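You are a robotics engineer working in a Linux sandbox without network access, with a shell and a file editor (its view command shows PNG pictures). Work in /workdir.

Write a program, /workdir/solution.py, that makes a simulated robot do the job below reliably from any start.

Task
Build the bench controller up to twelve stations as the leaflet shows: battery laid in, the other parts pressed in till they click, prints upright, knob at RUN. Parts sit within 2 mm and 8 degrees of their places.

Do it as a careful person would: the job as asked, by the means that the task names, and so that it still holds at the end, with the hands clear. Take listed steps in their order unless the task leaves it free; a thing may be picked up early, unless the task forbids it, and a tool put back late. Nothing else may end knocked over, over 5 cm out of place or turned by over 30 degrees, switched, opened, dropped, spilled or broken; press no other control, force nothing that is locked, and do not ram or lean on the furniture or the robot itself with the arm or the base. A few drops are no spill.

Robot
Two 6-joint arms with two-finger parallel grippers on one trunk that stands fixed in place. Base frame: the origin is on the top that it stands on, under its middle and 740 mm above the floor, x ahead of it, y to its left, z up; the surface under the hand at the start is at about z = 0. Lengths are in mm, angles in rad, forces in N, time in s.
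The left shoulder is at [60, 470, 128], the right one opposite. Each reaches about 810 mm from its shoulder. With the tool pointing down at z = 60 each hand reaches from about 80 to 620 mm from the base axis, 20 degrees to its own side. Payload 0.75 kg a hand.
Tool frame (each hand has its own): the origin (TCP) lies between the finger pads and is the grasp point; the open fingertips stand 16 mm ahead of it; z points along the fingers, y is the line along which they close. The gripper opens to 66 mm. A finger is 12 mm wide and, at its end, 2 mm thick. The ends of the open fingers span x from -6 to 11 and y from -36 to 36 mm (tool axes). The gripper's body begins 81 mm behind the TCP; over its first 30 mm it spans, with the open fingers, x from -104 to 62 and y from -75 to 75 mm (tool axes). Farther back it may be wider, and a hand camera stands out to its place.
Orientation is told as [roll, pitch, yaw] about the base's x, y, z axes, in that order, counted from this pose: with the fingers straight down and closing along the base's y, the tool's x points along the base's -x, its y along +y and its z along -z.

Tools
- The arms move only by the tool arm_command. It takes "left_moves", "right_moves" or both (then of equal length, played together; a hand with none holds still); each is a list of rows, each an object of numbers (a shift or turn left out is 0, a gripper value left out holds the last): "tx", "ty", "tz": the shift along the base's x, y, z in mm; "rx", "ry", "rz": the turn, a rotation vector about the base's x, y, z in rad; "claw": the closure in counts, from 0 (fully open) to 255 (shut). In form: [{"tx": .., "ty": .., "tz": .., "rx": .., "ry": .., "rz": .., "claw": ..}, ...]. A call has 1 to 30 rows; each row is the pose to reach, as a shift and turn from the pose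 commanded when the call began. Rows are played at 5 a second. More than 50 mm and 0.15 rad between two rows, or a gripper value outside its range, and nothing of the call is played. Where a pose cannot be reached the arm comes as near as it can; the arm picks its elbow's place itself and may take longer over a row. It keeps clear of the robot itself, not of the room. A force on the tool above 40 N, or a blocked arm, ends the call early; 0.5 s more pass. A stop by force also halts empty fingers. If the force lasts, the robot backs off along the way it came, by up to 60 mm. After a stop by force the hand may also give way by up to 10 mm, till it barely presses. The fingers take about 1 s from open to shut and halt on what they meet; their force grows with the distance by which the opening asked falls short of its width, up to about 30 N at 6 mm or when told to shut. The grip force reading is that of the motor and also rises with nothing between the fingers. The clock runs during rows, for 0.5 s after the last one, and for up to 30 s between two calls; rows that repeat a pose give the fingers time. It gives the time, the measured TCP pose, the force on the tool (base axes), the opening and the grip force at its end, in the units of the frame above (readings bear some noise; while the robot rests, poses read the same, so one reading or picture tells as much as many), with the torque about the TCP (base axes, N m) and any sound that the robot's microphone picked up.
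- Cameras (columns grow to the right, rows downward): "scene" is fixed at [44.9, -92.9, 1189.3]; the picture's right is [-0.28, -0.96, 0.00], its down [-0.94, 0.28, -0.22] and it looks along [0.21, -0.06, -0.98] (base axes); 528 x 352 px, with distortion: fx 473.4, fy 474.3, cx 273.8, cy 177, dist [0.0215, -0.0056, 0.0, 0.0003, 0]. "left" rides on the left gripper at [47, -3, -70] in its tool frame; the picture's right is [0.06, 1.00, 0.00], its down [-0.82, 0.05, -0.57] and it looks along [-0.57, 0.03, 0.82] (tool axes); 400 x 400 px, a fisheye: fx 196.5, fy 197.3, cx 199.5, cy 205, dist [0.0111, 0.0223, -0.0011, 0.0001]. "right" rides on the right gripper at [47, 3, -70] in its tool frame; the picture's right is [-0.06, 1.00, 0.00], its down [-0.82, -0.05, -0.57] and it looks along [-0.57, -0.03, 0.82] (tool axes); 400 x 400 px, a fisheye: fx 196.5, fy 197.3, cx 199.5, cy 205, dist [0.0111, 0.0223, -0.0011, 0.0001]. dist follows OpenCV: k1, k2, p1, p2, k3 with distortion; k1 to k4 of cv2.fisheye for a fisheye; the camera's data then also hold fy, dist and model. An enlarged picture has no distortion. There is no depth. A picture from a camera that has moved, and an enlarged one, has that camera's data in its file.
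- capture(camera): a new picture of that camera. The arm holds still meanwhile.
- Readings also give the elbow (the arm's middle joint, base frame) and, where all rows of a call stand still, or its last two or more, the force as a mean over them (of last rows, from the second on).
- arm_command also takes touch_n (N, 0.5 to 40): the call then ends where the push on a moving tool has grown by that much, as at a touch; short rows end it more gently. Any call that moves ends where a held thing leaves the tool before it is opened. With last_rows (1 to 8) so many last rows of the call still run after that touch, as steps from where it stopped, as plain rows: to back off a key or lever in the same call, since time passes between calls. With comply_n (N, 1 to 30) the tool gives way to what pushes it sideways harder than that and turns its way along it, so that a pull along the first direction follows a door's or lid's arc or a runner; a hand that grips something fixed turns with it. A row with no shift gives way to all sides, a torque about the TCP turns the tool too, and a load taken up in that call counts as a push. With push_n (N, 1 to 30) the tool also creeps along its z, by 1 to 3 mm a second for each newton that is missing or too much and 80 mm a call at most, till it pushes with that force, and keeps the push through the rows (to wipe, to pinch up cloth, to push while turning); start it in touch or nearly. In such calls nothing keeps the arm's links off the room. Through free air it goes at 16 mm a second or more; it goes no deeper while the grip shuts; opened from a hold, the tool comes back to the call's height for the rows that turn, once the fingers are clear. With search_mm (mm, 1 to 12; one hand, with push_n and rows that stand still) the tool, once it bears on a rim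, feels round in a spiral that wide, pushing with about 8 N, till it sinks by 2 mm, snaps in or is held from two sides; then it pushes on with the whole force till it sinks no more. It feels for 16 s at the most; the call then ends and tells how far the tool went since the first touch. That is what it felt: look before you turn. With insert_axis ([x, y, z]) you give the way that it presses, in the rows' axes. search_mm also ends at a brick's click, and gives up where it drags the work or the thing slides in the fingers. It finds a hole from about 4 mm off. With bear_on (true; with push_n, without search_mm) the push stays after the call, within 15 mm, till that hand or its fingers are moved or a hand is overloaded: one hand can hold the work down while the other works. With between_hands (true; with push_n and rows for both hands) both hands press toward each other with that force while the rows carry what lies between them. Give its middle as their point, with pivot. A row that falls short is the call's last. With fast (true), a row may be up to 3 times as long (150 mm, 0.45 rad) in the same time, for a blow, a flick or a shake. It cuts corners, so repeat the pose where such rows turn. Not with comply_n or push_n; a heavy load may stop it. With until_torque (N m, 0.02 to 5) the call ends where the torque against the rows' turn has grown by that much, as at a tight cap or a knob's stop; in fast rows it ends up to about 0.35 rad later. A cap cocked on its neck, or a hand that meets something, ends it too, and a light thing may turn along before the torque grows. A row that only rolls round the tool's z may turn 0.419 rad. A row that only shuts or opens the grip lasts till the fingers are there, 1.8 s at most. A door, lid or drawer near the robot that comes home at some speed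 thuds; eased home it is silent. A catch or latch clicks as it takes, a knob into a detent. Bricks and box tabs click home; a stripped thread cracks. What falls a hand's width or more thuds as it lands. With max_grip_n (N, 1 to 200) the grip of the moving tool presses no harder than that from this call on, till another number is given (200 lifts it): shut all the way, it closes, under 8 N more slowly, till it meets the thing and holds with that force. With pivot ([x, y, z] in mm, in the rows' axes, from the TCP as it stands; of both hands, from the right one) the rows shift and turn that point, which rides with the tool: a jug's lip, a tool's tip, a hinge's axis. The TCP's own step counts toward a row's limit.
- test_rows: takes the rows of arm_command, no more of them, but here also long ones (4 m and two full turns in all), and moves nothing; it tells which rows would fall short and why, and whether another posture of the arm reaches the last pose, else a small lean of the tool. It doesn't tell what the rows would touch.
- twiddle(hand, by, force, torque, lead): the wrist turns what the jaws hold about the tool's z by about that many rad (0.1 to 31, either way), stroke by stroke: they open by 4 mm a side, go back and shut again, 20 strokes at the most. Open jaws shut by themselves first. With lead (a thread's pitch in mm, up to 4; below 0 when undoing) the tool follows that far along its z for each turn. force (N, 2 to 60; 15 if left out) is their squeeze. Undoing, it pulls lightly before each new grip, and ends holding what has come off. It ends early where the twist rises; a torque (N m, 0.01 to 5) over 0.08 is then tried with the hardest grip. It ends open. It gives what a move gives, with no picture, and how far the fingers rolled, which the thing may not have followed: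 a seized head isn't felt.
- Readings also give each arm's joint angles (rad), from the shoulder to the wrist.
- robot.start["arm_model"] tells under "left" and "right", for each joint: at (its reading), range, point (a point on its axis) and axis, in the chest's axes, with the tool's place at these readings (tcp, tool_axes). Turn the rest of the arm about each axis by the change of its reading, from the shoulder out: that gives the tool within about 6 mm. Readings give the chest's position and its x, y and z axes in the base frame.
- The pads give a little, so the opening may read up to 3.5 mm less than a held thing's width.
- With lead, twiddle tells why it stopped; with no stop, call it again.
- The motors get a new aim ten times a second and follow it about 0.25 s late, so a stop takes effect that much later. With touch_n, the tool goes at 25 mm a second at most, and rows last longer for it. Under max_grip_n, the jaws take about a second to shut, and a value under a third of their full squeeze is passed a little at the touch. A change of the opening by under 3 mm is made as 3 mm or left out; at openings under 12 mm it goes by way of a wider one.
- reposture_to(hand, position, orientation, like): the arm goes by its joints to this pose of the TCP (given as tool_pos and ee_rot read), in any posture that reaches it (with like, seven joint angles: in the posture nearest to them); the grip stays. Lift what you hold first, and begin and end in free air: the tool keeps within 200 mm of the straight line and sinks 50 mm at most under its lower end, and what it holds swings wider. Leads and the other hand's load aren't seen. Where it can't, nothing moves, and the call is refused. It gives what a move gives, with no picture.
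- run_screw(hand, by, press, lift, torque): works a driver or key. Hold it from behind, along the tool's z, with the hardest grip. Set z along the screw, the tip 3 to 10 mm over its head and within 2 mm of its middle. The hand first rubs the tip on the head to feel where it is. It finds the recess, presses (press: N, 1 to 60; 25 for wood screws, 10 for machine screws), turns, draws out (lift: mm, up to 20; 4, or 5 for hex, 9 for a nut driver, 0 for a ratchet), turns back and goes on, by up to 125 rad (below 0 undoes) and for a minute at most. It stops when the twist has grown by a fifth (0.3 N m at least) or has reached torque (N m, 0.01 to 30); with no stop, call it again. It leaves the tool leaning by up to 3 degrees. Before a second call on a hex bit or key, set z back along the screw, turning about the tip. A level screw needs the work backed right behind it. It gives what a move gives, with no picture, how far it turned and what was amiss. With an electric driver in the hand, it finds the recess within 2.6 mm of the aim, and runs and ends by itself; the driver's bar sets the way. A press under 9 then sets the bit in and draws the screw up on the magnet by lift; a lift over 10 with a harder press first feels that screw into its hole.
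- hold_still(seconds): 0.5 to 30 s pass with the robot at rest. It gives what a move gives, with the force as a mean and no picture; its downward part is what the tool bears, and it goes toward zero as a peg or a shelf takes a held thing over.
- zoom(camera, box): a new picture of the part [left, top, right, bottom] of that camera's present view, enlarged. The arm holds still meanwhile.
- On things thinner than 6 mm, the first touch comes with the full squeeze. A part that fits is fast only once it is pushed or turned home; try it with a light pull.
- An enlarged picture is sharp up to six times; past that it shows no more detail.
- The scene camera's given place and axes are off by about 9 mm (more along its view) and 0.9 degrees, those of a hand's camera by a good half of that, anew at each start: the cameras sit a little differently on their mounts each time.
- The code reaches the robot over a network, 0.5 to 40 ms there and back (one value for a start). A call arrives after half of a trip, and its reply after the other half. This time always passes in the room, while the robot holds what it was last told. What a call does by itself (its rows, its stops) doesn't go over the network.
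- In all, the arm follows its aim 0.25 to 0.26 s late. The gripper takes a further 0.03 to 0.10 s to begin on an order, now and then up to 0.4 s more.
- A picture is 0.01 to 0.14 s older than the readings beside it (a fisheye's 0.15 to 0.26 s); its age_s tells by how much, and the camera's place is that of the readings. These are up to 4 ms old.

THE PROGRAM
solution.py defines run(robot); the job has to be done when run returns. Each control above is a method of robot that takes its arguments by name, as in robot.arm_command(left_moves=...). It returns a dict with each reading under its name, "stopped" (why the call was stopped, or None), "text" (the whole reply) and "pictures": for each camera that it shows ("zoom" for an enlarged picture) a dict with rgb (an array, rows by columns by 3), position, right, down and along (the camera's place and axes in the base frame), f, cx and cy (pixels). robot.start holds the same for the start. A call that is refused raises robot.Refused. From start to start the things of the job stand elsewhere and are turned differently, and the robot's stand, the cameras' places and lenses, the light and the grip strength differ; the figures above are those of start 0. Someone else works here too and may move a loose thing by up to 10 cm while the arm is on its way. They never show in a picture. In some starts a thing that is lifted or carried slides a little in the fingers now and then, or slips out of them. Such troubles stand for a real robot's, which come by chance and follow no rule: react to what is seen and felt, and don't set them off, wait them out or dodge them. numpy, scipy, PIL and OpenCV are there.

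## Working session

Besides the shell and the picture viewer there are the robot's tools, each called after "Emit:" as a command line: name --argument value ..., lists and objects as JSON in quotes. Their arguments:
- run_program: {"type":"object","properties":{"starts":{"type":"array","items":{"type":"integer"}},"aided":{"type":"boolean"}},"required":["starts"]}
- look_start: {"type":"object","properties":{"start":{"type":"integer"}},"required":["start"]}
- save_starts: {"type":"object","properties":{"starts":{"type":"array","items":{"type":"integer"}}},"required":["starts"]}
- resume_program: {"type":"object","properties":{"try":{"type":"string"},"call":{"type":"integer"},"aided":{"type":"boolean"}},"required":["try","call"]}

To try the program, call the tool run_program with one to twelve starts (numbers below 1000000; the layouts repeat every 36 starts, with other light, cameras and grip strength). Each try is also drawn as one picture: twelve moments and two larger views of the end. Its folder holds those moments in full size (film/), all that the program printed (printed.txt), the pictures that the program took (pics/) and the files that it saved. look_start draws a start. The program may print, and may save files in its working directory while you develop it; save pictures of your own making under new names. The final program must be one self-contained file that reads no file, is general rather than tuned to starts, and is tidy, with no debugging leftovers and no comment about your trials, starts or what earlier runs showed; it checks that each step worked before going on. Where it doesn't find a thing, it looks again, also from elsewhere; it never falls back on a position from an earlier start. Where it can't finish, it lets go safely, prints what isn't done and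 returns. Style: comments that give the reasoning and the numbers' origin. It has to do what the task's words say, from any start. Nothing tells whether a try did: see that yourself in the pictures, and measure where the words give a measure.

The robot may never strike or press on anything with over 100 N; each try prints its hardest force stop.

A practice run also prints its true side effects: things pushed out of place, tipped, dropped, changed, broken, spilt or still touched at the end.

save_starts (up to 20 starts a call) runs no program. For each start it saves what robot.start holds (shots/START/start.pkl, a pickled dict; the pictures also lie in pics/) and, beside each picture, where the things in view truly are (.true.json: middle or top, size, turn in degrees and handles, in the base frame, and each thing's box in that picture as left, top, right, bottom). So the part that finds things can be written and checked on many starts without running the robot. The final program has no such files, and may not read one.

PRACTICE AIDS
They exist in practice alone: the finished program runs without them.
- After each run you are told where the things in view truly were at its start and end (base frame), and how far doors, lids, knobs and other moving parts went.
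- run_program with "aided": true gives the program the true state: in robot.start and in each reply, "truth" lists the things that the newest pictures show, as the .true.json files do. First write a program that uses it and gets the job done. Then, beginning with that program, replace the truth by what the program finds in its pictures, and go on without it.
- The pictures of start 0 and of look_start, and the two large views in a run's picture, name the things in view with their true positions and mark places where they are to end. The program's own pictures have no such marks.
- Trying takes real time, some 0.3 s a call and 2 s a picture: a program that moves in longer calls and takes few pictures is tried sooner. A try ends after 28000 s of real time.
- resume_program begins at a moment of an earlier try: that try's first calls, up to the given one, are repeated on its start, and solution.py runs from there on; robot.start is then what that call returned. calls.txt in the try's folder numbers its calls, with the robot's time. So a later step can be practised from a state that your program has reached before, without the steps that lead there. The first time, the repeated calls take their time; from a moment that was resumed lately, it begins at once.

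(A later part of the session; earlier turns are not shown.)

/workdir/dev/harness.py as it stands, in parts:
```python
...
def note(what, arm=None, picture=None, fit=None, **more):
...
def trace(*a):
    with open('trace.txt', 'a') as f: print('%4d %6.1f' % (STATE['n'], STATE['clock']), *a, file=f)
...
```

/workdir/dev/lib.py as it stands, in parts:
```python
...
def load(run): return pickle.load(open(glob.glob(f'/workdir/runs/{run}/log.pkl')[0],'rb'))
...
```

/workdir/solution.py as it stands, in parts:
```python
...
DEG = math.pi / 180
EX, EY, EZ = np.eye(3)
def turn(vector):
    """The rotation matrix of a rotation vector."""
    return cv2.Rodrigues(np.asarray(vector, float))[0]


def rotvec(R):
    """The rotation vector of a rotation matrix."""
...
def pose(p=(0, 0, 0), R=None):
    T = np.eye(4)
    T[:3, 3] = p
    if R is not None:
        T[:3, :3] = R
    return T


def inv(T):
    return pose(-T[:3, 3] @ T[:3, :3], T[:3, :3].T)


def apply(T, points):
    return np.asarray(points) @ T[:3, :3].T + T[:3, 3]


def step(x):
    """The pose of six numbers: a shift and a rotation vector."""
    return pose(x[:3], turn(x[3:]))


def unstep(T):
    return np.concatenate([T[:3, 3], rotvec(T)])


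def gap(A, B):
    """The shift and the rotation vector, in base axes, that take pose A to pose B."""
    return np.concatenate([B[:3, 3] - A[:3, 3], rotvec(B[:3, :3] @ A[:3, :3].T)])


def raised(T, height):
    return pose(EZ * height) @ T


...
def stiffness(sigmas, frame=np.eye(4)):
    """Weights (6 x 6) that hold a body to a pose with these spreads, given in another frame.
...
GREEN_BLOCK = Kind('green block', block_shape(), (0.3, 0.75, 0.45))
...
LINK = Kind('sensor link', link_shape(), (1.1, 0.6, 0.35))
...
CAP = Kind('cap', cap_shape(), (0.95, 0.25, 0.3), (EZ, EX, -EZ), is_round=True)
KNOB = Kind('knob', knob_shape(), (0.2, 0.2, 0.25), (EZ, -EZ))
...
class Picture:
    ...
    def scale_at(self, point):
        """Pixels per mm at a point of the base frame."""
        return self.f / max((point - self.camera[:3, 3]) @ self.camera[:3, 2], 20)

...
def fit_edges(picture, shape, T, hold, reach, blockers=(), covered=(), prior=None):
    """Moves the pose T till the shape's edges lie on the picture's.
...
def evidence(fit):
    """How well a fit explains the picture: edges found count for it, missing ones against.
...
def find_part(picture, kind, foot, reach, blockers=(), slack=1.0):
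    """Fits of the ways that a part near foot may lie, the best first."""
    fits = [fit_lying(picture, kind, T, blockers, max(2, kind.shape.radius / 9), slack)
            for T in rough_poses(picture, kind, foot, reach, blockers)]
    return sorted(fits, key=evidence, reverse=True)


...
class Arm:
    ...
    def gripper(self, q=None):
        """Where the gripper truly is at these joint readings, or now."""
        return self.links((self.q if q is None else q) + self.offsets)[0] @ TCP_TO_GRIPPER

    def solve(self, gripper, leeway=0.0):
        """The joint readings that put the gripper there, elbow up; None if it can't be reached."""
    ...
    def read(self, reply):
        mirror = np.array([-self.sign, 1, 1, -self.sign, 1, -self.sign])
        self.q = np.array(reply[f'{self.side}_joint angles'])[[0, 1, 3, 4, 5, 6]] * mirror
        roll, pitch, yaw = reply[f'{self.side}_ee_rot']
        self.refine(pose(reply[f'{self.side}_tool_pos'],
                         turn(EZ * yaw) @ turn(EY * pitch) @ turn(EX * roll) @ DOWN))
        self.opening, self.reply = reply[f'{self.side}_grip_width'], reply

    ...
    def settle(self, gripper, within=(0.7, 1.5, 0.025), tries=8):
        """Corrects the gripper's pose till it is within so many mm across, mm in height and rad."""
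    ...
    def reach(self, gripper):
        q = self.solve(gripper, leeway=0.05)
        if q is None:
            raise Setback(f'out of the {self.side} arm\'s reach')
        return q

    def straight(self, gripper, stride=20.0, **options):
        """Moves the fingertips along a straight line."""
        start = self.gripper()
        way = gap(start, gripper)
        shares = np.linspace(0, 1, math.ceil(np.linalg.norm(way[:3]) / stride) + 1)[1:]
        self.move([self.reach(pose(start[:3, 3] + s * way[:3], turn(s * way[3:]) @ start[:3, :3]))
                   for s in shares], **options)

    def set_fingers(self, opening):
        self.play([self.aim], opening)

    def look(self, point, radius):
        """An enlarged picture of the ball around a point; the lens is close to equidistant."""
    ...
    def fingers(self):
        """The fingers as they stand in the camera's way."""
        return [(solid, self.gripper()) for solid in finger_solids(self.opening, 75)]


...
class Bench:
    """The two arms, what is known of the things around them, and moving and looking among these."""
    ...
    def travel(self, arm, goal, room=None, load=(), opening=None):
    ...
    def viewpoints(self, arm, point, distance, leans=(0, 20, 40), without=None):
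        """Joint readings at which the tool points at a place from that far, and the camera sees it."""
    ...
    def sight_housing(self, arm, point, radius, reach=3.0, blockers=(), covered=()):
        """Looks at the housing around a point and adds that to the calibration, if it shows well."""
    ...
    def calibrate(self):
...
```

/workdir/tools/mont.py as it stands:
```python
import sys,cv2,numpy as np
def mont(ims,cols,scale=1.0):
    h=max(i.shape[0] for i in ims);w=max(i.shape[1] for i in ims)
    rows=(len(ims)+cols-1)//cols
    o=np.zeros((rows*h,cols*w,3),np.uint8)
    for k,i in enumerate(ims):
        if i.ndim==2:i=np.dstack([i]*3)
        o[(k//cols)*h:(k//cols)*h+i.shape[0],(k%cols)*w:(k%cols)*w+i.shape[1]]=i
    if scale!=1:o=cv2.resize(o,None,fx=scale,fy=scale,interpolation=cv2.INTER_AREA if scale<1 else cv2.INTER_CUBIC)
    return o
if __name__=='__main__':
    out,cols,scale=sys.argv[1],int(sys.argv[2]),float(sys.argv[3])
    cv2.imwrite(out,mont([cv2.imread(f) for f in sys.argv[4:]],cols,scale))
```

```bash
cd /workdir && cat src/40_gripper.py src/45_room.py src/50_arm.py
```

```text
# ---------------------------------------------------------------------------------------------
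# The gripper. Here its frame has the origin midway between the fingertips, 16 mm ahead of the
# TCP, since the fingers toe in and grip with their ends.
# ---------------------------------------------------------------------------------------------

TIP_AHEAD = 16.0
FULL_OPENING = 66.0
DOWN = np.diag([-1.0, 1.0, -1.0])  # the tool's axes at roll, pitch and yaw 0


def finger_solids(opening, length=60.0):
    """The two wedges, as fitted to their outlines in the hand cameras."""
    def ring(side, back):
        near, far = 5.1 + 0.215 * back, -5.1 - 0.337 * back
        inner, outer = opening / 2 + 0.08 + 0.096 * back, opening / 2 + 1.5 + 0.437 * back
        return level(rect((near + far) / 2, side * (inner + outer) / 2, near - far, outer - inner), -back)
    return [Solid(ring(side, length), ring(side, 0)) for side in (-1, 1)]


def find_fingers(picture, opening):
    """The gripper's pose in a picture whose camera pose is given in the gripper's own frame."""
    shape = Shape(finger_solids(opening, 36), spacing=1.5)
    shape.sharp[:] = False  # black on black: only the outlines show, and not those of the cut ends
    shape.contrast[:] = unit(DARKER)
    shape.tag = np.where(shape.axis[:, 2] < -35, 'cut', '')
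    hold = stiffness([4, 4, 4, 0.006, 0.006, 0.006], inv(picture.camera))  # the mount's stated errors
    fits = [fit_edges(picture, shape, pose(shift), hold, 24, covered=['cut'], prior=np.eye(4))
            for shift in [(0, 0, 0), (6, 0, 0), (-6, 0, 0), (0, 6, 0), (0, -6, 0)]]
    return max(fits, key=lambda fit: fit.support)


# ---------------------------------------------------------------------------------------------
# Keeping clear: the hand is a cloud of points and all else is boxes.
# ---------------------------------------------------------------------------------------------

def box_points(low, high, spacing):
    """A grid of points on a box's faces."""
    axes = [np.linspace(a, b, math.ceil((b - a) / spacing) + 1) for a, b in zip(low, high)]
    grid = np.array(list(itertools.product(*axes)))
    return grid[((grid == low) | (grid == high)).any(1)]


# The gripper's body within its stated bounds, as the other hand's camera shows it: the rail, the
# camera, the bracket opposite, and the motors up to the wrist.
BODY_POINTS = np.vstack([box_points(low, high, 26) for low, high in [
    ((-26, -75, -123), (24, 75, -97)), ((35, -18, -108), (59, 18, -86)),
    ((-107, -44, -152), (-55, 44, -110)), ((-45, -38, -250), (33, 38, -150))]])
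# One shut finger's four long edges; it tapers over its last 54 mm, and its carriage is 58 mm wide.
FINGER_POINTS = np.array([
    (x, y, -back) for back in (0, 3, 6, 10, 14, 19, 25, 32, 42, 54, 68, 84)
    for x in ((5.1 + 0.215 * back, 0, -5.1 - 0.337 * back) if back < 60 else (29, 0, -29))
    for y in (0.096 * back, 1.5 + 0.437 * min(back, 54))])


def finger_points(opening):
    one = FINGER_POINTS + EY * opening / 2
    return np.vstack([one, one * [1, -1, 1]])


def box(T, corners, padding=0.0):
    """An obstacle: the box around corners that are given in the frame T, padded all round."""
    low, high = np.min(corners, 0), np.max(corners, 0)
    return inv(T @ pose((low + high) / 2)), (high - low) / 2, padding


class Room:
    """The obstacles at one moment; the bench itself is the plane z = 0."""

    def __init__(self, boxes):
        self.frames, self.halves, self.paddings = map(np.array, zip(*boxes))

    def distances(self, points, which=slice(None)):
        frames = self.frames[which]
        out = np.abs(frames[:, :3, :3] @ points.T + frames[:, :3, 3:]) - self.halves[which, :, None]
        return (np.sqrt((np.maximum(out, 0) ** 2).sum(1)) + np.minimum(out.max(1), 0)
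                - self.paddings[which, None])

    def clearance(self, points):
        """The least distance of the points from the boxes, told up to 30 mm."""
        middle = points.mean(0, keepdims=True)
        near = self.distances(middle)[:, 0] < np.linalg.norm(points - middle, axis=1).max() + 30
        return self.distances(points, near).min(initial=30)

    def in_sight(self, eye, point, short=22.0):
        """Whether nothing stands between the eye and so many mm short of the point."""
        return self.clearance(np.linspace(eye, point + unit(eye - point) * short, 60)) > 3


# ---------------------------------------------------------------------------------------------
# An arm. Its links and joint ranges are those of robot.start['arm_model']. The six joints are
# waist, shoulder, elbow, forearm roll, wrist pitch and tool roll.
# ---------------------------------------------------------------------------------------------

UPPER_ARM, FOREARM, HAND = np.array([59.55, 0, 300]), 300.0, 199.8
TCP_TO_GRIPPER = pose((3.1, 0, TIP_AHEAD))  # the fingers' ends span x from -6 to 11
# The ranges less room for corrections; the wrist also keeps off its singularity at pitch 0.
JOINTS_LOW = np.array([-2.2, -1.2, 0.36, -2.3, 0.2, -2.9])
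JOINTS_HIGH = np.array([2.2, 1.16, 2.9, 2.3, 2.08, 2.9])
# Measured in small steps: friction holds a joint till its aim is this far ahead (the low end of
# what was seen, so that corrections don't overshoot), and gravity shifts that band by SAG.
FRICTION_LAG = np.array([2, 11, 5, 2, 3, 3]) * 1e-3
SAG = np.array([0, 6, 3, 0, 8, 0]) * 1e-3


class Setback(Exception):
    """A step did not go as planned; the work goes on from a new look."""


class Arm:
    def __init__(self, robot, side):
        self.robot, self.side, self.sign = robot, side, 1 if side == 'left' else -1
        self.shoulder = np.array([60.0, 470 * self.sign, 128])
        self.offsets, self.stand = np.zeros(6), np.eye(4)  # its errors, see Calibration
        self.heading = np.zeros(6)  # the way that each joint last went
        self.read(robot.start)
        self.aim, self.swaying = self.q - SAG, False
        self.lens = robot.start['pictures'][side]
        self.stated_mount = inv(self.links(self.q)[0] @ TCP_TO_GRIPPER) @ stated_camera(self.lens)
        self.mount = self.stated_mount

    def links(self, q):
        """The TCP's pose, and a point and the direction of each joint's axis."""
        upper = turn(EZ * q[0]) @ turn(EY * q[1])
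        fore = upper @ turn(EY * q[2])
        rolled = fore @ turn(EZ * q[3])
        hand = rolled @ turn(EY * q[4]) @ turn(EZ * q[5])
        elbow = self.shoulder + upper @ UPPER_ARM
        wrist = elbow + fore[:, 2] * FOREARM
        return (pose(wrist + hand[:, 2] * HAND, hand),
                np.array([self.shoulder, self.shoulder, elbow, wrist, wrist, wrist]),
                np.array([EZ, upper[:, 1], upper[:, 1], fore[:, 2], rolled[:, 1], hand[:, 2]]))

    def jacobian(self, q, point):
        """Shift and turn (base axes) of a point that rides on the hand, for each joint."""
        _, points, axes = self.links(q)
        return np.c_[np.cross(axes, point - points), axes].T

    def gripper(self, q=None):
        """Where the gripper truly is at these joint readings, or now."""
        return self.stand @ self.links((self.q if q is None else q) + self.offsets)[0] @ TCP_TO_GRIPPER

    def solve(self, gripper, leeway=0.0):
        """The joint readings that put the gripper there, elbow up; None if it can't be reached."""
        gripper = inv(self.stand) @ gripper
        R = gripper[:3, :3]
        x, y, z = gripper[:3, 3] - R @ (TCP_TO_GRIPPER[:3, 3] + EZ * HAND) - self.shoulder
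        upper, span = math.hypot(*UPPER_ARM), math.hypot(x, y, z)
        if not 20 < span < upper + FOREARM:
            return None
        slope, waist = math.atan2(math.hypot(x, y), z), math.atan2(y, x)
        shoulder = (slope - math.acos((upper ** 2 + span ** 2 - FOREARM ** 2) / (2 * upper * span))
                    - math.atan2(UPPER_ARM[0], UPPER_ARM[2]))
        fore = slope + math.acos((FOREARM ** 2 + span ** 2 - upper ** 2) / (2 * FOREARM * span))
        M = (turn(EZ * waist) @ turn(EY * fore)).T @ R
        q = np.array([waist, shoulder, fore - shoulder, math.atan2(M[1, 2], M[0, 2]),
                      math.atan2(math.hypot(M[0, 2], M[1, 2]), M[2, 2]),
                      math.atan2(M[2, 1], -M[2, 0])]) - self.offsets
        return q if ((q > JOINTS_LOW - leeway) & (q < JOINTS_HIGH + leeway)).all() else None

    def refine(self, tcp):
        """The joints are read to 1 mrad only; this brings them in line with the finer TCP pose."""
        now = self.links(self.q)[0]
        weight = np.array([1, 1, 1, 200, 200, 200])
        J = self.jacobian(self.q, now[:3, 3]) * weight[:, None]
        self.q = self.q + np.linalg.solve(J.T @ J + 400 * np.eye(6), J.T @ (gap(now, tcp) * weight))

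    def read(self, reply):
        mirror = np.array([-self.sign, 1, 1, -self.sign, 1, -self.sign])
        self.q = np.array(reply[f'{self.side}_joint angles'])[[0, 1, 3, 4, 5, 6]] * mirror
        roll, pitch, yaw = reply[f'{self.side}_ee_rot']
        self.refine(pose(reply[f'{self.side}_tool_pos'],
                         turn(EZ * yaw) @ turn(EY * pitch) @ turn(EX * roll) @ DOWN))
        self.opening, self.reply = reply[f'{self.side}_grip_width'], reply

    def play(self, aims, opening=None, **options):
        """Sends joint aims as rows, 20 to a call so that a row's turn stays under half a turn."""
        for first in range(0, len(aims), 20):
            start, part = self.links(self.aim)[0], aims[first:first + 20]
            rows = [dict(zip(('tx', 'ty', 'tz', 'rx', 'ry', 'rz'), gap(start, self.links(q)[0]).tolist()))
                    for q in part]
            if opening is not None:
                rows[0]['claw'] = round(255 * (1 - min(max(opening / FULL_OPENING, 0), 1)))
            self.read(self.robot.arm_command(**{f'{self.side}_moves': rows}, **options))
            self.aim, self.swaying = part[-1], True
            if self.reply['stopped']:
                self.aim, self.heading = self.q - SAG, np.zeros(6)
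                return False
        return True

    def between(self, a, b, stride=44.0):
        """Evenly spaced joint values after a and up to b, within a row's 50 mm and 0.15 rad."""
        count = 1
        while True:
            qs = np.linspace(a, b, count + 1)
            poses = [self.links(q)[0] for q in qs]
            moves = np.linalg.norm(np.reshape(list(map(gap, poses, poses[1:])), (-1, 2, 3)), axis=2)
            excess = (moves / [stride, 0.14]).max()
            if excess <= 1:
                return list(qs[1:])
            count = math.ceil(count * excess)

    def move(self, path, stride=44.0, opening=None, trust=0.7):
        """Goes through free air by these joint readings, aiming ahead by what friction takes."""
        aims, last = [self.aim], self.q
        for q in path:
            self.heading = np.where(np.abs(q - last) > 0.0015 + FRICTION_LAG / 8, np.sign(q - last), self.heading)
            aims += self.between(aims[-1], q - SAG + FRICTION_LAG * self.heading, stride)
            last = q
        if len(aims) > 2:  # the soft arm overshoots unless it eases in
            aims.insert(-1, 0.2 * aims[-2] + 0.8 * aims[-1])
        if not self.play(aims[1:], opening):
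            raise Setback(f'the {self.side} arm was stopped: {self.reply["stopped"]}')
        # The robot doesn't tell its aim, so that is reckoned anew from where the arm came to rest.
        # Each aim errs by some 2 mrad by chance, which is why one move isn't trusted in full.
        self.aim = self.aim + trust * (self.q - last)

    def settle(self, gripper, within=(0.7, 1.5, 0.025), tries=8):
        """Corrects the gripper's pose till it is within so many mm across, mm in height and rad."""
        for _ in range(tries):
            miss = gap(self.gripper(), gripper)
            if (np.array([math.hypot(*miss[:2]), abs(miss[2]), np.linalg.norm(miss[3:])]) < within).all():
                return True
            self.move([self.reach(gripper)], trust=0.6)
        return False

    def reach(self, gripper):
        q = self.solve(gripper, leeway=0.05)
        if q is None:
            raise Setback(f'out of the {self.side} arm\'s reach')
        return q

    def straight(self, gripper, stride=20.0, **options):
        """Moves the fingertips along a straight line."""
        start = self.gripper()
        way = gap(start, gripper)
        shares = np.linspace(0, 1, math.ceil(np.linalg.norm(way[:3]) / stride) + 1)[1:]
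        self.move([self.reach(pose(start[:3, 3] + s * way[:3], turn(s * way[3:]) @ start[:3, :3]))
                   for s in shares], **options)

    def set_fingers(self, opening):
        self.play([self.aim], opening)

    def look(self, point, radius):
        """An enlarged picture of the ball around a point; the lens is close to equidistant."""
        ray = apply(inv(self.gripper() @ self.mount), point)
        f, size = self.lens['f'], self.lens['rgb'].shape[0]
        centre = [self.lens['cx'], self.lens['cy']] + unit(ray[:2]) * f * math.acos(unit(ray)[2])
        half = np.clip(f * math.atan2(radius, np.linalg.norm(ray)), size / 12, size / 4)
        centre = np.clip(centre, half + 20, size - half - 20)
        return self.zoom([*(centre - half), *(centre + half)])

    def zoom(self, box):
        if self.swaying:  # a picture is up to 0.26 s older than the readings that go with it
            self.read(self.robot.hold_still(seconds=0.5))
            self.swaying = False
        data = self.robot.zoom(camera=self.side, box=[float(v) for v in box])['pictures']['zoom']
        self.refine(stated_camera(data) @ inv(TCP_TO_GRIPPER @ self.stated_mount))
        return Picture(data, self.gripper() @ self.mount)

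    def fingers(self):
        """The fingers as they stand in the camera's way."""
        return [(solid, self.gripper()) for solid in finger_solids(self.opening, 75)]
```

```bash
cd /workdir && cat src/55_calibration.py src/60_bench.py dev/harness.py dev/lib.py dev/e6.py
```

```text
class Calibration:
    """Solves for both arms' joint offsets and camera mounts, and for the housing's place.

    The fingertips lie millimetres and degrees from where they are read, but a constant offset
    at each joint accounts for that to about 0.5 mm. Every sighting of the housing, which stands
    still, tells of the offsets, and every sighting of the fingers tells of the mount.
    """

    # Spreads of the unknowns. For each arm: the offsets, the wrist's being the larger, the
    # mount's stated errors, and a shift and tilt of the whole arm.
    # Then the housing, which stands level on the bench.
    SPREADS = np.array(([0.012] * 3 + [0.04] * 3 + [5] * 3 + [0.008] * 3
                        + [5, 5, 1.5, 0.004, 0.004, 0.001]) * 2
                       + [30, 30, 0.3, 0.001, 0.001, 0.1])

    def __init__(self, arms, housing):
        self.arms, self.sightings, self.x = arms, [], np.zeros(42)
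        self.first = self.housing = pose(housing[:3, 3] * [1, 1, 0], turn(EZ * rotvec(housing)[2]))

    def add(self, arm, picture, fit, of_fingers=False):
        seen = inv(picture.camera) @ fit.T
        # On top of the picture's own errors, the readings are good to 0.2 mm and 1 mrad.
        play = np.linalg.inv(stiffness([0.2] * 3 + [0.001] * 3, seen))
        covariance = 2 * np.linalg.inv(fit.information + 1e-3 * np.eye(6)) + play @ play.T
        if of_fingers:  # their shape is too roughly known to tell how the camera is turned
            covariance += np.diag([0, 0, 0, 0.01, 0.01, 0.01]) ** 2
        weight = np.linalg.inv(np.linalg.cholesky(covariance))
        self.sightings.append((arm, None if of_fingers else arm.q, seen, weight))
        for _ in range(10):
            if self.improve() < 0.003:
                break

    def improve(self):
        """One Gauss-Newton step, in which sightings that disagree with the rest count less."""
        normal, pull = np.diag(self.SPREADS ** -2), -self.x / self.SPREADS ** 2
        for arm, q, seen, weight in self.sightings:
            J, at = np.zeros((6, 42)), 18 * self.arms.index(arm)
            J[:, at + 6:at + 12] = stiffness(np.ones(6), inv(seen))
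            if q is None:
                miss = unstep(inv(arm.mount @ seen))
            else:
                T = arm.gripper(q) @ arm.mount @ seen
                miss = unstep(inv(T) @ self.housing)
                J[:, at:at + 6] = np.kron(np.eye(2), T[:3, :3].T) @ arm.jacobian(q + arm.offsets, T[:3, 3])
                J[:, at + 12:at + 18] = stiffness(np.ones(6), inv(T) @ pose(arm.shoulder))
                J[:, 36:] = -np.eye(6)
            J, miss = weight @ J, weight @ miss
            share = min(1, 4 / max(np.linalg.norm(miss), 1e-9))
            normal, pull = normal + share * J.T @ J, pull + share * J.T @ miss
        change = np.linalg.solve(normal, pull)
        self.x = self.x + change
        for arm, x in zip(self.arms, self.x[:36].reshape(2, 18)):
            arm.offsets, arm.mount = x[:6], arm.stated_mount @ step(x[6:12])
            arm.stand = pose(arm.shoulder) @ step(x[12:]) @ pose(-arm.shoulder)
        self.housing = self.first @ step(self.x[36:])
        return np.abs(change / self.SPREADS).max()


class Bench:
    """The two arms, what is known of the things around them, and moving and looking among these."""

    def __init__(self, robot):
        self.robot = robot
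        self.arms = [Arm(robot, 'left'), Arm(robot, 'right')]
        self.calibration, self.leaflet, self.parts = None, None, []

    @property
    def housing(self):
        return self.calibration.housing

    def room(self, without=None):
        mast = self.robot.start['pictures']['scene']['position'] - EZ * 100
        boxes = [box(pose(), [(0, 0, -50), (0, 0, 0)], 62), box(pose(), [(0, 0, 0), (0, 0, 110)], 40),
                 box(pose(EZ * 100, turn(np.cross(EZ, unit(mast)))), [(0, 0, 0), (0, 0, 600)], 40)]
        for arm in self.arms:
            foot = pose(arm.shoulder * [1, 1, 0])
            boxes += [box(foot @ pose(R=turn(EZ * k * 45 * DEG)), [(-102, -42, 0), (102, 42, 20)]) for k in range(4)]
            boxes += [box(foot, [(0, 0, 0), (0, 0, 90)], 80)]
        if self.calibration:
            boxes += [box(self.housing, solid.corners) for solid in HOUSING.screens]
            boxes += [box(self.housing, [(-170, -122, 0), (170, 122, 18)])]
            boxes += [box(self.housing @ pose((0, 210, 0), turn(EX * -0.2)), [(-260, 0, 0), (260, 100, 320)])]
        for part in self.parts:
            if part is not without:
                boxes += [box(part.T, solid.corners) for solid in part.kind.shape.solids]
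        return Room(boxes)

    def is_clear(self, arm, q, room, load=(), margin=15.0):
        """Whether the hand, its load (points in its frame) and the forearm keep this margin."""
        points = apply(arm.gripper(q), np.vstack([BODY_POINTS, finger_points(FULL_OPENING)[::2], *load]))
        _, joints, _ = arm.links(q)
        return (min(room.clearance(points), points[:, 2].min()) > margin
                and room.distances(np.linspace(joints[2], joints[3], 8)).min() > 35 + margin)

    def route(self, arm, goal, room, load=()):
        """The lowest of some ways to the goal that is clear; None if none is."""
        def lifted(q, angle):  # the shoulder swings back while the forearm keeps its slope
            return np.clip(q + angle * np.array([0, -1, 0.3, 0, 0, 0]), JOINTS_LOW, JOINTS_HIGH)

        def drawn_in(q):
            return np.r_[q[0], PARKED[1:5], q[5]]

        start = arm.q
        ways = [[]] + [[lifted(start, a), lifted((start + goal) / 2, b), lifted(goal, c)]
                       for a, b, c in [(0.05, 0.12, 0.05), (0.25, 0.2, 0.05), (0.05, 0.2, 0.25),
                                       (0.25, 0.3, 0.25), (0.5, 0.55, 0.5)]]
        ways.append([lifted(start, 0.3), drawn_in(start), drawn_in(goal), lifted(goal, 0.3)])
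        for way in ways:
            stops = [start, *way, goal]
            qs = [q for a, b in zip(stops, stops[1:]) for q in arm.between(a, b, 25)]
            # The ends are given, and may be nearer to things than the way between them.
            if all(self.is_clear(arm, q, room, load, min(18, 2 + 6 * min(i + 1, len(qs) - 1 - i)))
                   for i, q in enumerate(qs[:-1])):
                return stops[1:]
        return None

    def travel(self, arm, goal, room=None, load=(), opening=None):
        for other in self.arms:
            if other is not arm and np.abs(other.q - PARKED)[:3].max() > 0.1:
                self.park(other)
        way = self.route(arm, goal, room or self.room(), load)
        if way is None:
            raise Setback(f'no clear way for the {arm.side} arm')
        arm.move(way, opening=opening)

    def park(self, arm):
        arm.move(self.route(arm, PARKED, self.room()) or [np.r_[arm.q[0], PARKED[1:]], PARKED], opening=FULL_OPENING)

    def viewpoints(self, arm, point, distance, leans=(0, 20, 40), without=None):
        """Joint readings at which the tool points at a place from that far, and the camera sees it."""
        room, options = self.room(without), []
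        for lean, bearing, roll in itertools.product(leans, range(0, 360, 45), range(0, 360, 45)):
            if lean or not bearing:
                R = turn(turn(EZ * bearing * DEG) @ EX * lean * DEG) @ turn(EZ * roll * DEG) @ DOWN
                q = arm.solve(pose(point - R[:, 2] * distance, R))
                if q is not None:
                    options.append((effort(arm.q, q) + 0.02 * abs(lean - leans[0]), q))
        for _, q in sorted(options, key=lambda option: option[0]):
            if self.is_clear(arm, q, room, margin=25) and room.in_sight((arm.gripper(q) @ arm.mount)[:3, 3], point):
                yield q

    def sight_housing(self, arm, point, radius, reach=3.0, blockers=(), covered=()):
        """Looks at the housing around a point and adds that to the calibration, if it shows well."""
        picture, blockers = arm.look(point, radius), [*arm.fingers(), *blockers]
        hold, scale = stiffness([20] * 3 + [0.1] * 3), picture.scale_at(point)
        T = self.housing
        if reach > 5:
            T = fit_edges(picture, HOUSING_OUTLINE, T, hold, reach * scale, blockers).T
        fit = fit_edges(picture, HOUSING, T, hold, 2.5 * scale, blockers, covered)
        if fit.support < 0.7 and reach > 5:
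            fit = fit_edges(picture, HOUSING, find_housing(picture, blockers).T, hold, 3, blockers)
        note('housing', arm, picture, fit)
        if fit.support < 0.7 or fit.count < 120:
            return False
        self.calibration.add(arm, picture, fit)
        return True

    def sight_fingers(self, arm):
        picture = arm.zoom((100, 130, 300, 330))
        picture.camera = arm.mount
        fit = find_fingers(picture, arm.opening)
        note('fingers', arm, picture, fit)
        if fit.support > 0.8:
            self.calibration.add(arm, picture, fit, of_fingers=True)
        return fit.support > 0.8

    def calibrate(self):
        # The hand that is further over on its own side goes first, out of the other's way.
        for arm in sorted(self.arms, key=lambda arm: -arm.sign * arm.gripper()[1, 3]):
            self.park(arm)
        data = self.robot.capture(camera='scene')['pictures']['scene']
        picture = Picture(data, stated_camera(data))
        fit = find_housing(picture)
        note('scene', None, picture, fit)
        self.calibration = Calibration(self.arms, fit.T)
        for arm in self.arms:
            found = 0
            for roll in (0, 1, -1, 2, -2):
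                self.travel(arm, arm.reach(pose((330, 470 * arm.sign, 110), turn(EZ * roll) @ DOWN)))
                found += self.sight_fingers(arm)
                if found == 2:
                    break
            seen = []
            for u, v, distance, lean in [(0, 0, 220, 0), (0, 0, 150, 25), (-60, -60, 100, 0), (40, 40, 110, 35),
                                         (60, -60, 100, 20), (-80, 40, 120, 40), (0, -40, 90, 0), (0, 0, 130, 30)]:
                point = apply(self.housing, (u, v, RIM_Z))
                options = list(itertools.islice(self.viewpoints(arm, point, distance, (lean, lean + 20)), 40))
                if not options:
                    continue
                q = max(options, key=lambda q: min([np.linalg.norm(q - s) for s in seen], default=0) - 0.2 * effort(arm.q, q))
                self.travel(arm, q)
                if self.sight_housing(arm, point, 0.75 * (distance + 90), reach=30 if len(seen) < 2 else 8):
                    seen.append(q)


def effort(a, b):
    """Roughly the seconds that a move between two sets of joint values takes."""
    return np.linalg.norm((a - b) * [2.2, 2.2, 2, 1.4, 1.4, 1.4])


PARKED = np.array([0, -0.5, 1.9, 0, 1.74, 0])  # the tool points down at about (280, +-470, 260)


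# ---- development harness (not part of the final program) ----
import pickle, time, traceback
np.set_printoptions(precision=1, suppress=True, linewidth=200)
LOG = []
STATE = dict(n=0, truth={}, clock=0)
def note(what, arm=None, picture=None, fit=None, **more):
    e = dict(what=what, n=STATE['n'], clock=STATE['clock'], **more)
    if arm is not None: e.update(side=arm.side, q=arm.q.copy(), G=arm.gripper(), opening=arm.opening)
    if picture is not None:
        e.update(jpg=cv2.imencode('.jpg', picture.rgb.astype(np.uint8)[..., ::-1], [1, 97])[1], f=picture.f, c=picture.centre, camera=picture.camera, bench=picture.bench)
    if fit is not None:
        e.update(T=fit.T, support=fit.support, count=fit.count)
        if fit.edges is not None: e.update(px=picture.pixels(apply(fit.T, fit.edges.points)).astype('f4'), half=fit.edges.half.astype('f4'), found=fit.found.astype('f4'))
    LOG.append(e)
def trace(*a):
    with open('trace.txt', 'a') as f: print('%4d %6.1f' % (STATE['n'], STATE['clock']), *a, file=f)
def extra(r): return [l for l in r['text'].split('\n') if not l.startswith(('clock', 'left_', 'right_', 'chest', 'left joints', 'right joints'))]
class Spy:
    def __init__(s, robot): s._r = robot; s.start = robot.start; s.Refused = robot.Refused; s._t(robot.start)
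    def _t(s, r):
        if r.get('truth'): LOG.append(dict(what='truth', n=STATE['n'], truth=r['truth'])); STATE['last_truth'] = r['truth']
    def __getattr__(s, name):
        def call(**kw):
            STATE['n'] += 1
            r = getattr(s._r, name)(**kw); s._t(r)
            if 'clock' in r:
                STATE['clock'] = r['clock']
                LOG.append(dict(what='call', n=STATE['n'], name=name, kw=kw, r={k: v for k, v in r.items() if k not in ('pictures', 'truth')}))
                if extra(r): trace('   >', *extra(r))
            return r
        return call
def run(robot):
    t = time.process_time()
    try: main(Spy(robot))
    except Exception: print(traceback.format_exc()[-900:]); trace(traceback.format_exc())
    finally:
        pickle.dump(LOG, open('log.pkl', 'wb')); trace('cpu', time.process_time() - t)
import glob,pickle,sys,time
sys.path.insert(0,'/workdir/tools')
from mont import mont
exec(open('/workdir/dev/base.py').read()); exec(open('/workdir/dev/kin.py').read())
for _f in sorted(glob.glob('/workdir/src/*.py')): exec(compile(open(_f).read(),_f,'exec'))
def campose(m):
    R=np.array([m['right'],m['down'],m['along']]).T; U,_,V=np.linalg.svd(R); return pose(m['position'],U@V)
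def draw(pic,fits,s=1.0,gamma=0.7,text=None):
    im=cv2.resize((255*(np.clip(pic.rgb[...,::-1],0,255)/255.)**gamma).astype(np.uint8),None,fx=s,fy=s,interpolation=cv2.INTER_CUBIC)
    for f in fits if isinstance(fits,(list,tuple)) else [fits]:
        if f is None or f.edges is None: continue
        e=f.edges; px=pic.pixels(apply(f.T,e.points))
        for p,h,g in zip(px,e.half,f.found):
            a=((p-h*.6+.5)*s-.5)*16;b=((p+h*.6+.5)*s-.5)*16
            cv2.line(im,tuple(int(v) for v in a),tuple(int(v) for v in b),(0,255,255) if g>.4 else (255,0,255),1,cv2.LINE_AA,4)
    if text: cv2.putText(im,text,(3,14),0,0.45,(0,0,0),3);cv2.putText(im,text,(3,14),0,0.45,(255,255,255),1)
    return im
def load(run): return pickle.load(open(glob.glob(f'/workdir/runs/{run}/log.pkl')[0],'rb'))
def pic_of(e): return Picture(dict(rgb=cv2.imdecode(e['jpg'],1)[...,::-1],f=e['f'],cx=e['c'][0],cy=e['c'][1]),e['camera'],e['bench'])
def show(e,s=0.75,text=None,edges=True):
    im=draw(pic_of(e),[],s,text=text or f"{e['n']} {e['what']} {e.get('side','')[:1]} {e.get('support',0):.2f} {e.get('count',0)}")
    for p,h,g in zip(e.get('px',[]) if edges else [],e.get('half',[]),e.get('found',[])):
        a=((p-h*.6+.5)*s-.5)*16;b=((p+h*.6+.5)*s-.5)*16
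        if np.abs(a).max()<1e5: cv2.line(im,tuple(int(v) for v in a),tuple(int(v) for v in b),(0,255,255) if g>.4 else (255,0,255),1,cv2.LINE_AA,4)
    return im
def note(*a,**k): pass
def trace(*a): print(*a)
class Mock:
    def __init__(s,k=0): s.start=pickle.load(open(f'/workdir/shots/{k}/start.pkl','rb'))
def recal(L):
    b=Bench(Mock());A={a.side:a for a in b.arms}
    for e in L:
        if e['what']=='scene': b.calibration=Calibration(b.arms,e['T'])
        if e['what'] in('housing','fingers') and e['support']>(.7 if e['what']=='housing' else .8):
            a=A[e['side']];a.q=e['q'];p=pic_of(e)
            f=find_fingers(p,e['opening']) if e['what']=='fingers' else fit_edges(p,HOUSING,e['T'],stiffness([20]*3+[.1]*3),3,[(s,e['G']) for s in finger_solids(66,75)])
            b.calibration.add(a,p,f,e['what']=='fingers')
    for e in L:
        if 'jpg' in e and 'side' in e and e['what']!='fingers':
            a=A[e['side']];c=a.gripper(e['q'])@a.mount
            if 'T' in e: e['T']=c@inv(e['camera'])@e['T']
            e['camera']=c;e['G']=a.gripper(e['q'])
    return b
def grid_view(p,F,size,px=300,g=2,G=10,text=None):
    sc=px/size;im,m=top_view(p,F,(size,size),sc);im=(255*((im*m[...,None])[::-1,:,::-1]/255)**.55).astype(np.uint8).copy();n=int(size/2/g)
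    for i in range(-n,n+1):
        for j in range(-n,n+1): cv2.circle(im,(int(px/2+i*g*sc),int(px/2-j*g*sc)),1 if i*g%G==0==j*g%G else 0,(0,0,255),-1)
    if text: cv2.putText(im,text,(3,14),0,0.45,(0,255,255),1)
    return im
def main(robot):
    b = Bench(robot); b.calibrate()
    truth = {(t['name'], tuple(t['centre'])) for e in LOG if e['what'] == 'truth' for t in e['truth']}
    trace(b.calibration.x * ([1e3] * 6 + [1] * 3 + [1e3] * 9 + [1] * 3 + [1e3] * 3 + [1] * 3 + [1e3] * 3), b.housing[:3, 3])
    L, R = b.arms
    todo = [(R, 'knob', (325, -500), 70), (R, 'cover', (432, -450), 180), (R, 'coverh', (432, -450), 70), (R, 'white', (359, -596), 60), (R, 'green', (218, -355), 70),
            (R, 'battery', (522, -191), 130), (R, 'leaflet', (560, -150), 330), (R, 'pole', (70, -30), 260), (R, 'base', (190, -470), 200), (L, 'module', (429, 219), 70), (L, 'module', (371, 93), 70), (L, 'fuse', (584, 285), 60), (L, 'link', (244, 51), 80), (L, 'cap', (158, 250), 60)]
    for arm, name, xy, dist in todo:
        p = np.array([*xy, 10.]); seen = []
        opts = list(b.viewpoints(arm, p, dist, (0, 20, 40)))
        eye = lambda q: unit((arm.gripper(q) @ arm.mount)[:3, 3] - p)
        trace(name, len(opts))
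        for k in range(min(len(opts), 3 if name in ('pole', 'base') else 5)):
            q = max(opts, key=lambda q: min([np.linalg.norm(eye(q) - s) for s in seen], default=0) - 0.04 * effort(arm.q, q)); seen.append(eye(q))
            try: b.travel(arm, q)
            except Setback as e: trace(e); continue
            G = arm.gripper(q); n = STATE['n']; e0 = gap(arm.gripper(), G)[:3]
            pass
            if name == 'leaflet': pic = arm.look(p + [40, 0, 50], 260)
            else: pic = arm.look(p, 50 if dist < 150 else 170)
            note('part', arm, pic, name=name, xy=xy)
    for arm in (L, R):
        for u, v in ((-70, -100), (135, -100), (135, 0), (-70, 0), (88, 58), (-110, -60), (-110, 66)):
            p = apply(b.housing, (u, v, 85))
            for q in itertools.islice(b.viewpoints(arm, p, 50), 0, 9, 8):
                b.travel(arm, q); b.sight_housing(arm, p, 110); note('hclose', arm, arm.look(p - EZ * 8, 40), uv=(u, v))
    trace(b.calibration.x * ([1e3] * 6 + [1] * 3 + [1e3] * 9 + [1] * 3 + [1e3] * 3 + [1] * 3 + [1e3] * 3), b.housing[:3, 3])
    for arm, q, seen, w in b.calibration.sightings:
        if q is not None: trace(arm.side, unstep(inv(arm.gripper(q)) @ b.housing @ inv(seen) @ inv(arm.mount)) * [1, 1, 1, 1e3, 1e3, 1e3])
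        else: trace(arm.side, 'fingers', unstep(arm.mount @ seen) * [1, 1, 1, 1e3, 1e3, 1e3])
    for e in LOG:
        if e['what'] in ('part', 'hclose'):
            a = L if e['side'] == 'left' else R; e['camera'] = a.gripper(e['q']) @ a.mount; e['G'] = a.gripper(e['q'])
    note('end', H=b.housing)
```

View /workdir/start0/pics/000_scene.png

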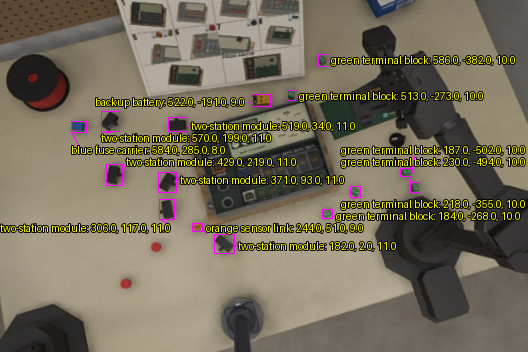

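```bash
cd /workdir && ls tools tmp pics runs shots/0 shots/0/pics; python -c "
import json
for t in json.load(open([f for f in __import__('glob').glob('shots/0/pics/*scene*.true.json')][0])): print(t)
" | cut -c1-260; cat tools/mont.py; cat runs/011*/calls.txt | head -5 | cut -c1-300
```

```text
pics:

runs:
002_start1
003_start0
004_start2
005_start0
006_start36
007_start36
008_start12
008_start3
008_start5
008_start8
009_start8
010_start36
011_start36

shots/0:
pics
start.pkl

shots/0/pics:
000_left.json
000_left.png
000_left.true.json
000_right.json
000_right.png
000_right.true.json
000_scene.json
000_scene.png
000_scene.true.json

tmp:
cal.pkl
cams.pkl
dim_battery.pkl
dim_cap.pkl
dim_cover.pkl
dim_fuse.pkl
dim_green.pkl
dim_knob.pkl
dim_link.pkl
dim_module.pkl
dim_white.pkl
ims.pkl
lay.pkl
m.png
m2.png
mos.pkl
mos0.png
mos1.png
mos2.png
mos3.png
mos4.png
o1
o2
pf.pkl
r11.pkl
sfm.pkl

tools:
mont.py
time_s
things
import sys,cv2,numpy as np
def mont(ims,cols,scale=1.0):
    h=max(i.shape[0] for i in ims);w=max(i.shape[1] for i in ims)
    rows=(len(ims)+cols-1)//cols
    o=np.zeros((rows*h,cols*w,3),np.uint8)
    for k,i in enumerate(ims):
        if i.ndim==2:i=np.dstack([i]*3)
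        o[(k//cols)*h:(k//cols)*h+i.shape[0],(k%cols)*w:(k%cols)*w+i.shape[1]]=i
    if scale!=1:o=cv2.resize(o,None,fx=scale,fy=scale,interpolation=cv2.INTER_AREA if scale<1 else cv2.INTER_CUBIC)
    return o
if __name__=='__main__':
    out,cols,scale=sys.argv[1],int(sys.argv[2]),float(sys.argv[3])
    cv2.imwrite(out,mont([cv2.imread(f) for f in sys.argv[4:]],cols,scale))
1 1.6 s arm_command
2 3.1 s arm_command
3 3.1 s capture
4 5.2 s arm_command
5 6.2 s hold_still
```

```bash
cd /workdir && python -c "
import json
for t in json.load(open('shots/0/pics/000_scene.true.json'))['things']: print(t)
" | cut -c1-260; tail -60 runs/011*/trace.txt | head -30; cat runs/011*/printed.txt | tail -30 | cut -c1-250; ls runs/011*; ls start0 start0/pics
```

```text
{'name': 'backup battery', 'centre': [522.0, -191.0, 9.0], 'size': [26.0, 48.0, 17.0], 'yaw': -12.0, 'tilt': 0, 'foot_top_z': [0.0, 17.0], 'box': [251, 94, 270, 106]}
{'name': 'two-station module', 'centre': [182.0, 2.0, 11.0], 'size': [22.0, 44.0, 32.0], 'yaw': 135.0, 'tilt': 90, 'foot_top_z': [0.0, 23.0], 'box': [214, 234, 234, 253]}
{'name': 'two-station module', 'centre': [306.0, 117.0, 11.0], 'size': [22.0, 44.0, 32.0], 'yaw': 97.0, 'tilt': 90, 'foot_top_z': [0.0, 23.0], 'box': [159, 199, 174, 219]}
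{'name': 'two-station module', 'centre': [570.0, 199.0, 11.0], 'size': [22.0, 44.0, 32.0], 'yaw': -128.0, 'tilt': 90, 'foot_top_z': [0.0, 23.0], 'box': [101, 111, 119, 131]}
{'name': 'two-station module', 'centre': [371.0, 93.0, 11.0], 'size': [22.0, 44.0, 32.0], 'yaw': -124.0, 'tilt': 90, 'foot_top_z': [0.0, 23.0], 'box': [158, 172, 176, 192]}
{'name': 'two-station module', 'centre': [429.0, 219.0, 11.0], 'size': [22.0, 44.0, 32.0], 'yaw': -104.0, 'tilt': 90, 'foot_top_z': [0.0, 23.0], 'box': [106, 164, 122, 185]}
{'name': 'two-station module', 'centre': [519.0, 34.0, 11.0], 'size': [22.0, 44.0, 32.0], 'yaw': -1.0, 'tilt': 90, 'foot_top_z': [0.0, 23.0], 'box': [168, 117, 187, 131]}
{'name': 'green terminal block', 'centre': [230.0, -494.0, 10.0], 'size': [20.0, 16.0, 19.0], 'yaw': 84.0, 'tilt': 0, 'foot_top_z': [0.0, 19.0], 'box': [400, 168, 411, 176]}
{'name': 'green terminal block', 'centre': [184.0, -268.0, 10.0], 'size': [20.0, 16.0, 19.0], 'yaw': 93.0, 'tilt': 0, 'foot_top_z': [0.0, 19.0], 'box': [322, 209, 332, 218]}
{'name': 'green terminal block', 'centre': [513.0, -273.0, 10.0], 'size': [20.0, 16.0, 19.0], 'yaw': 52.0, 'tilt': 0, 'foot_top_z': [0.0, 19.0], 'box': [287, 90, 295, 100]}
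{'name': 'green terminal block', 'centre': [586.0, -382.0, 10.0], 'size': [20.0, 16.0, 19.0], 'yaw': 22.0, 'tilt': 0, 'foot_top_z': [0.0, 19.0], 'box': [318, 54, 327, 66]}
{'name': 'green terminal block', 'centre': [218.0, -355.0, 10.0], 'size': [20.0, 16.0, 19.0], 'yaw': -134.0, 'tilt': 0, 'foot_top_z': [0.0, 19.0], 'box': [350, 186, 360, 197]}
{'name': 'green terminal block', 'centre': [187.0, -502.0, 10.0], 'size': [20.0, 16.0, 19.0], 'yaw': -5.0, 'tilt': 0, 'foot_top_z': [0.0, 19.0], 'box': [410, 182, 419, 192]}
{'name': 'white terminal block', 'centre': [359.0, -596.0, 10.0], 'size': [20.0, 16.0, 19.0], 'yaw': -158.0, 'tilt': 0, 'foot_top_z': [0.0, 19.0]}
{'name': 'blue fuse carrier', 'centre': [584.0, 285.0, 8.0], 'size': [16.0, 30.0, 21.0], 'yaw': -52.0, 'tilt': 90, 'foot_top_z': [0.0, 16.0], 'box': [71, 121, 86, 132]}
{'name': 'orange sensor link', 'centre': [244.0, 51.0, 9.0], 'size': [22.0, 16.0, 18.0], 'yaw': -88.0, 'tilt': 0, 'foot_top_z': [0.0, 18.0], 'box': [192, 223, 202, 231]}
  73  114.0 [ 32.8 -13.7  12.1 -37.4  40.8  -4.7   3.3  -1.2  -3.8   9.    0.4  -0.1  32.9   6.4  -6.4 -37.6 -43.5 -40.    4.8  -0.8   4.9  -0.5   0.9  -3.1 -12.1 -13.    0.4  -0.4   1.9  31.3] [ 358.4 -144.2    0.4]
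  73  114.0 knob 116
  89  140.9 cover 101
 104  162.8 coverh 88
 120  185.1 white 123
 137  211.0 green 62
 141  216.3    > right hand out of reach, approached as far as the arm can: row 8 (row 8: the arm would meet the robot's body; short by 4.0 mm and 0.105 rad)
 144  218.1    > right hand out of reach, approached as far as the arm can: row 1 (row 1: the arm would meet the robot's body; short by 1.0 mm and 0.14 rad)
 152  225.7 battery 27
 167  244.9 leaflet 37
 184  268.9 pole 54
 189  278.3    > right hand out of reach, approached as far as the arm can: row 4 (row 4: the arm would meet the robot's body; short by 5.0 mm and 0.052 rad)
 194  282.4 base 102
 203  296.9 module 106
 220  323.6 module 77
 235  344.2 fuse 63
 251  368.4 link 59
 269  400.4 cap 100
 375  496.2 [ 33.3 -14.3  13.1 -37.4  41.4  -1.7   3.6  -1.3  -3.9   9.   -0.5  -0.8  33.8   6.   -6.6 -38.1 -43.  -36.1   4.8  -0.9   5.   -0.1   0.9  -3.  -12.5 -12.9   0.6  -0.7   3.8  29. ] [ 358.5 -143.9    0.6]
 375  496.2 left fingers [ 0.2  0.  -0.2  3.1 10.2  0.2]
 375  496.2 left fingers [ 0.2  0.  -0.1  3.3 10.6  0.2]
 375  496.2 left [-0.6 -0.5 -0.3 -1.7  2.8 -0.3]
 375  496.2 left [ 0.2 -0.3  0.1 -0.6 -1.3  0. ]
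 375  496.2 left [-0.1  0.2 -0.2 -0.9 -4.1 -2.4]
 375  496.2 left [-0.1 -0.  -0.1  1.2 -3.9 -1.1]
 375  496.2 left [ 0.2 -1.8 -0.7 -6.2  4.3 -1.3]
 375  496.2 right fingers [ 0.3  0.2  0.4 -0.3  7.3  1. ]
 375  496.2 right fingers [ 0.3  0.1  0.4 -0.2  8.7  0.7]
 375  496.2 right [-1.1 -1.4  0.1 -8.2  3.5 -1.1]
 375  496.2 right [-0.3  0.7 -0.   4.2 -1.4 -1.1]
calls.txt
film
film.png
log.pkl
pics
printed.txt
solution.py
trace.txt
start0:
pics

start0/pics:
000_left.json
000_left.png
000_right.json
000_right.png
000_scene.json
000_scene.png
```

```bash
cd /workdir && cat > dev/e7.py <<'EOF'
def locate(b, arm, kind, xy, n=2):
    foot = np.array([*xy, 0.]); p = foot + EZ * 10
    q = next(b.viewpoints(arm, p, 70)); b.travel(arm, q, opening=66)
    pic = arm.look(p, 50); pic.bench = np.percentile(pic.rgb.reshape(-1, 3), 70, 0)
    fits = find_part(pic, kind, foot, 15, arm.fingers())
    note('part', arm, pic, fits[0], name=kind.name); trace(kind.name, [round(evidence(f)) for f in fits], fits[0].support, fits[0].T[:3, 3], rotvec(fits[0].T) / DEG)
    return fits[0].T
def grasp(point, closing, tilt=0):
    z = turn(closing * tilt) @ -EZ
    return pose(point, np.c_[np.cross(closing, z), closing, z])
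def held(arm, kind, g):
    T = arm.gripper() @ inv(g)
    pic = arm.look(apply(T, kind.shape.middle), kind.shape.radius + 12)
    T = arm.gripper() @ inv(g)
    fit = fit_edges(pic, kind.shape, T, stiffness([3, .5, 1, .03, .1, .03], inv(g)), 2.5 * pic.scale_at(T[:3, 3]), arm.fingers())
    note('held', arm, pic, fit); trace('held', arm.opening, fit.support, unstep(inv(arm.gripper()) @ fit.T @ g) / [1, 1, 1, DEG, DEG, DEG])
    return inv(fit.T) @ arm.gripper()
def rel(b, arm, g, S, what):
    trace(what, unstep(inv(b.housing @ S) @ arm.gripper() @ inv(g)) / [1, 1, 1, DEG, DEG, DEG], 'F', arm.reply[arm.side + '_contact_force'], 'w', arm.opening)
def job(b, arm, kind, xy, gp, axis, width, S, mode):
    T = locate(b, arm, kind, xy); S = pose(S)
    gs = [grasp(gp, s * axis) for s in (1, -1)]
    gs = [g for g in gs if arm.solve(T @ g) is not None and arm.solve(raised(b.housing @ S @ g, 50)) is not None]
    g = gs[0]
    b.travel(arm, arm.reach(raised(T @ g, 45)), opening=width + 16)
    arm.straight(raised(T @ g, 16), stride=10); trace('pre', gap(arm.gripper(), raised(T @ g, 16))[:3])
    arm.straight(T @ g, stride=6); trace('at', gap(arm.gripper(), T @ g)[:3])
    arm.settle(T @ g, (1.5, 1.5, .03)); trace('at', gap(arm.gripper(), T @ g)[:3])
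    m = inv(T @ g) @ arm.gripper()
    g = g @ step(unstep(m) * [1, 0, 1, 0, 1, 0])
    arm.set_fingers(0); trace('shut', arm.opening, arm.reply[arm.side + '_gripper_force'])
    held(arm, kind, g)
    arm.straight(raised(arm.gripper(), 50)); g = held(arm, kind, g)
    load = [apply(inv(g), kind.shape.corners)]
    b.travel(arm, arm.reach(raised(b.housing @ S @ g, 50)), load=load); rel(b, arm, g, S, 'over')
    arm.straight(raised(b.housing @ S @ g, 20), stride=10); rel(b, arm, g, S, 'hover')
    bl = [(s, arm.gripper() @ inv(g)) for s in kind.shape.solids]
    b.sight_housing(arm, apply(b.housing, S[:3, 3]), 90, blockers=bl); g = held(arm, kind, g); rel(b, arm, g, S, 'seen')
    arm.straight(raised(b.housing @ S @ g, 11), stride=5); rel(b, arm, g, S, 'near')
    arm.settle(raised(b.housing @ S @ g, 11), (.8, 3, .03)); rel(b, arm, g, S, 'near')
    arm.straight(raised(b.housing @ S @ g, 0), stride=3); rel(b, arm, g, S, 'in'); g = held(arm, kind, g); rel(b, arm, g, S, 'in')
    if mode == 'rows':
        for k in range(8):
            arm.read(b.robot.arm_command(**{arm.side + '_moves': [dict(tz=-4), dict(tz=-8)]})); rel(b, arm, g, S, 'press %d' % k)
            if 'click' in arm.reply['text']: break
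        g = held(arm, kind, g); rel(b, arm, g, S, 'pressed')
        arm.read(b.robot.arm_command(**{arm.side + '_moves': [dict(tz=8 * (i + 1)) for i in range(k + 1)]}))
    else:
        for f in (5, 15, 28):
            arm.read(b.robot.arm_command(**{arm.side + '_moves': [dict()] * 8}, push_n=f)); rel(b, arm, g, S, 'push %d' % f)
            if 'click' in arm.reply['text']: break
        g = held(arm, kind, g); rel(b, arm, g, S, 'pressed')
    rel(b, arm, g, S, 'relaxed')
    arm.set_fingers(width + 5); rel(b, arm, g, S, 'open')
    arm.straight(raised(arm.gripper(), 50), stride=8)
    pic = arm.look(apply(b.housing @ S, kind.shape.middle), 45)
    fit = fit_edges(pic, kind.shape, b.housing @ S, stiffness([.4, .4, 3, .02, .02, .02]), 8, arm.fingers()); note('done', arm, pic, fit)
    trace('done', fit.support, unstep(inv(b.housing @ S) @ fit.T) / [1, 1, 1, DEG, DEG, DEG])
def main(robot):
    b = Bench(robot); b.calibrate(); L, R = b.arms
    job(b, R, GREEN_BLOCK, (184, -268), (0, 0, 9), EY, 16, (124, -83, 58), 'rows')
    job(b, R, GREEN_BLOCK, (513, -273), (0, 0, 9), EY, 16, (94, -83, 58), 'push')
    job(b, L, LINK, (244, 51), (0, 0, 9), EY, 16, (-110, 3, 68), 'rows')
    job(b, L, CAP, (158, 250), (0, 0, 8), EY, 24, (-110, -86, 68), 'push')
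    job(b, R, KNOB, (325, -500), (0, 0, 10), EX, 10, (88, 58, 81), 'rows')
EOF
cat src/*.py dev/harness.py dev/e7.py > solution.py
```

```text
(no output)
```

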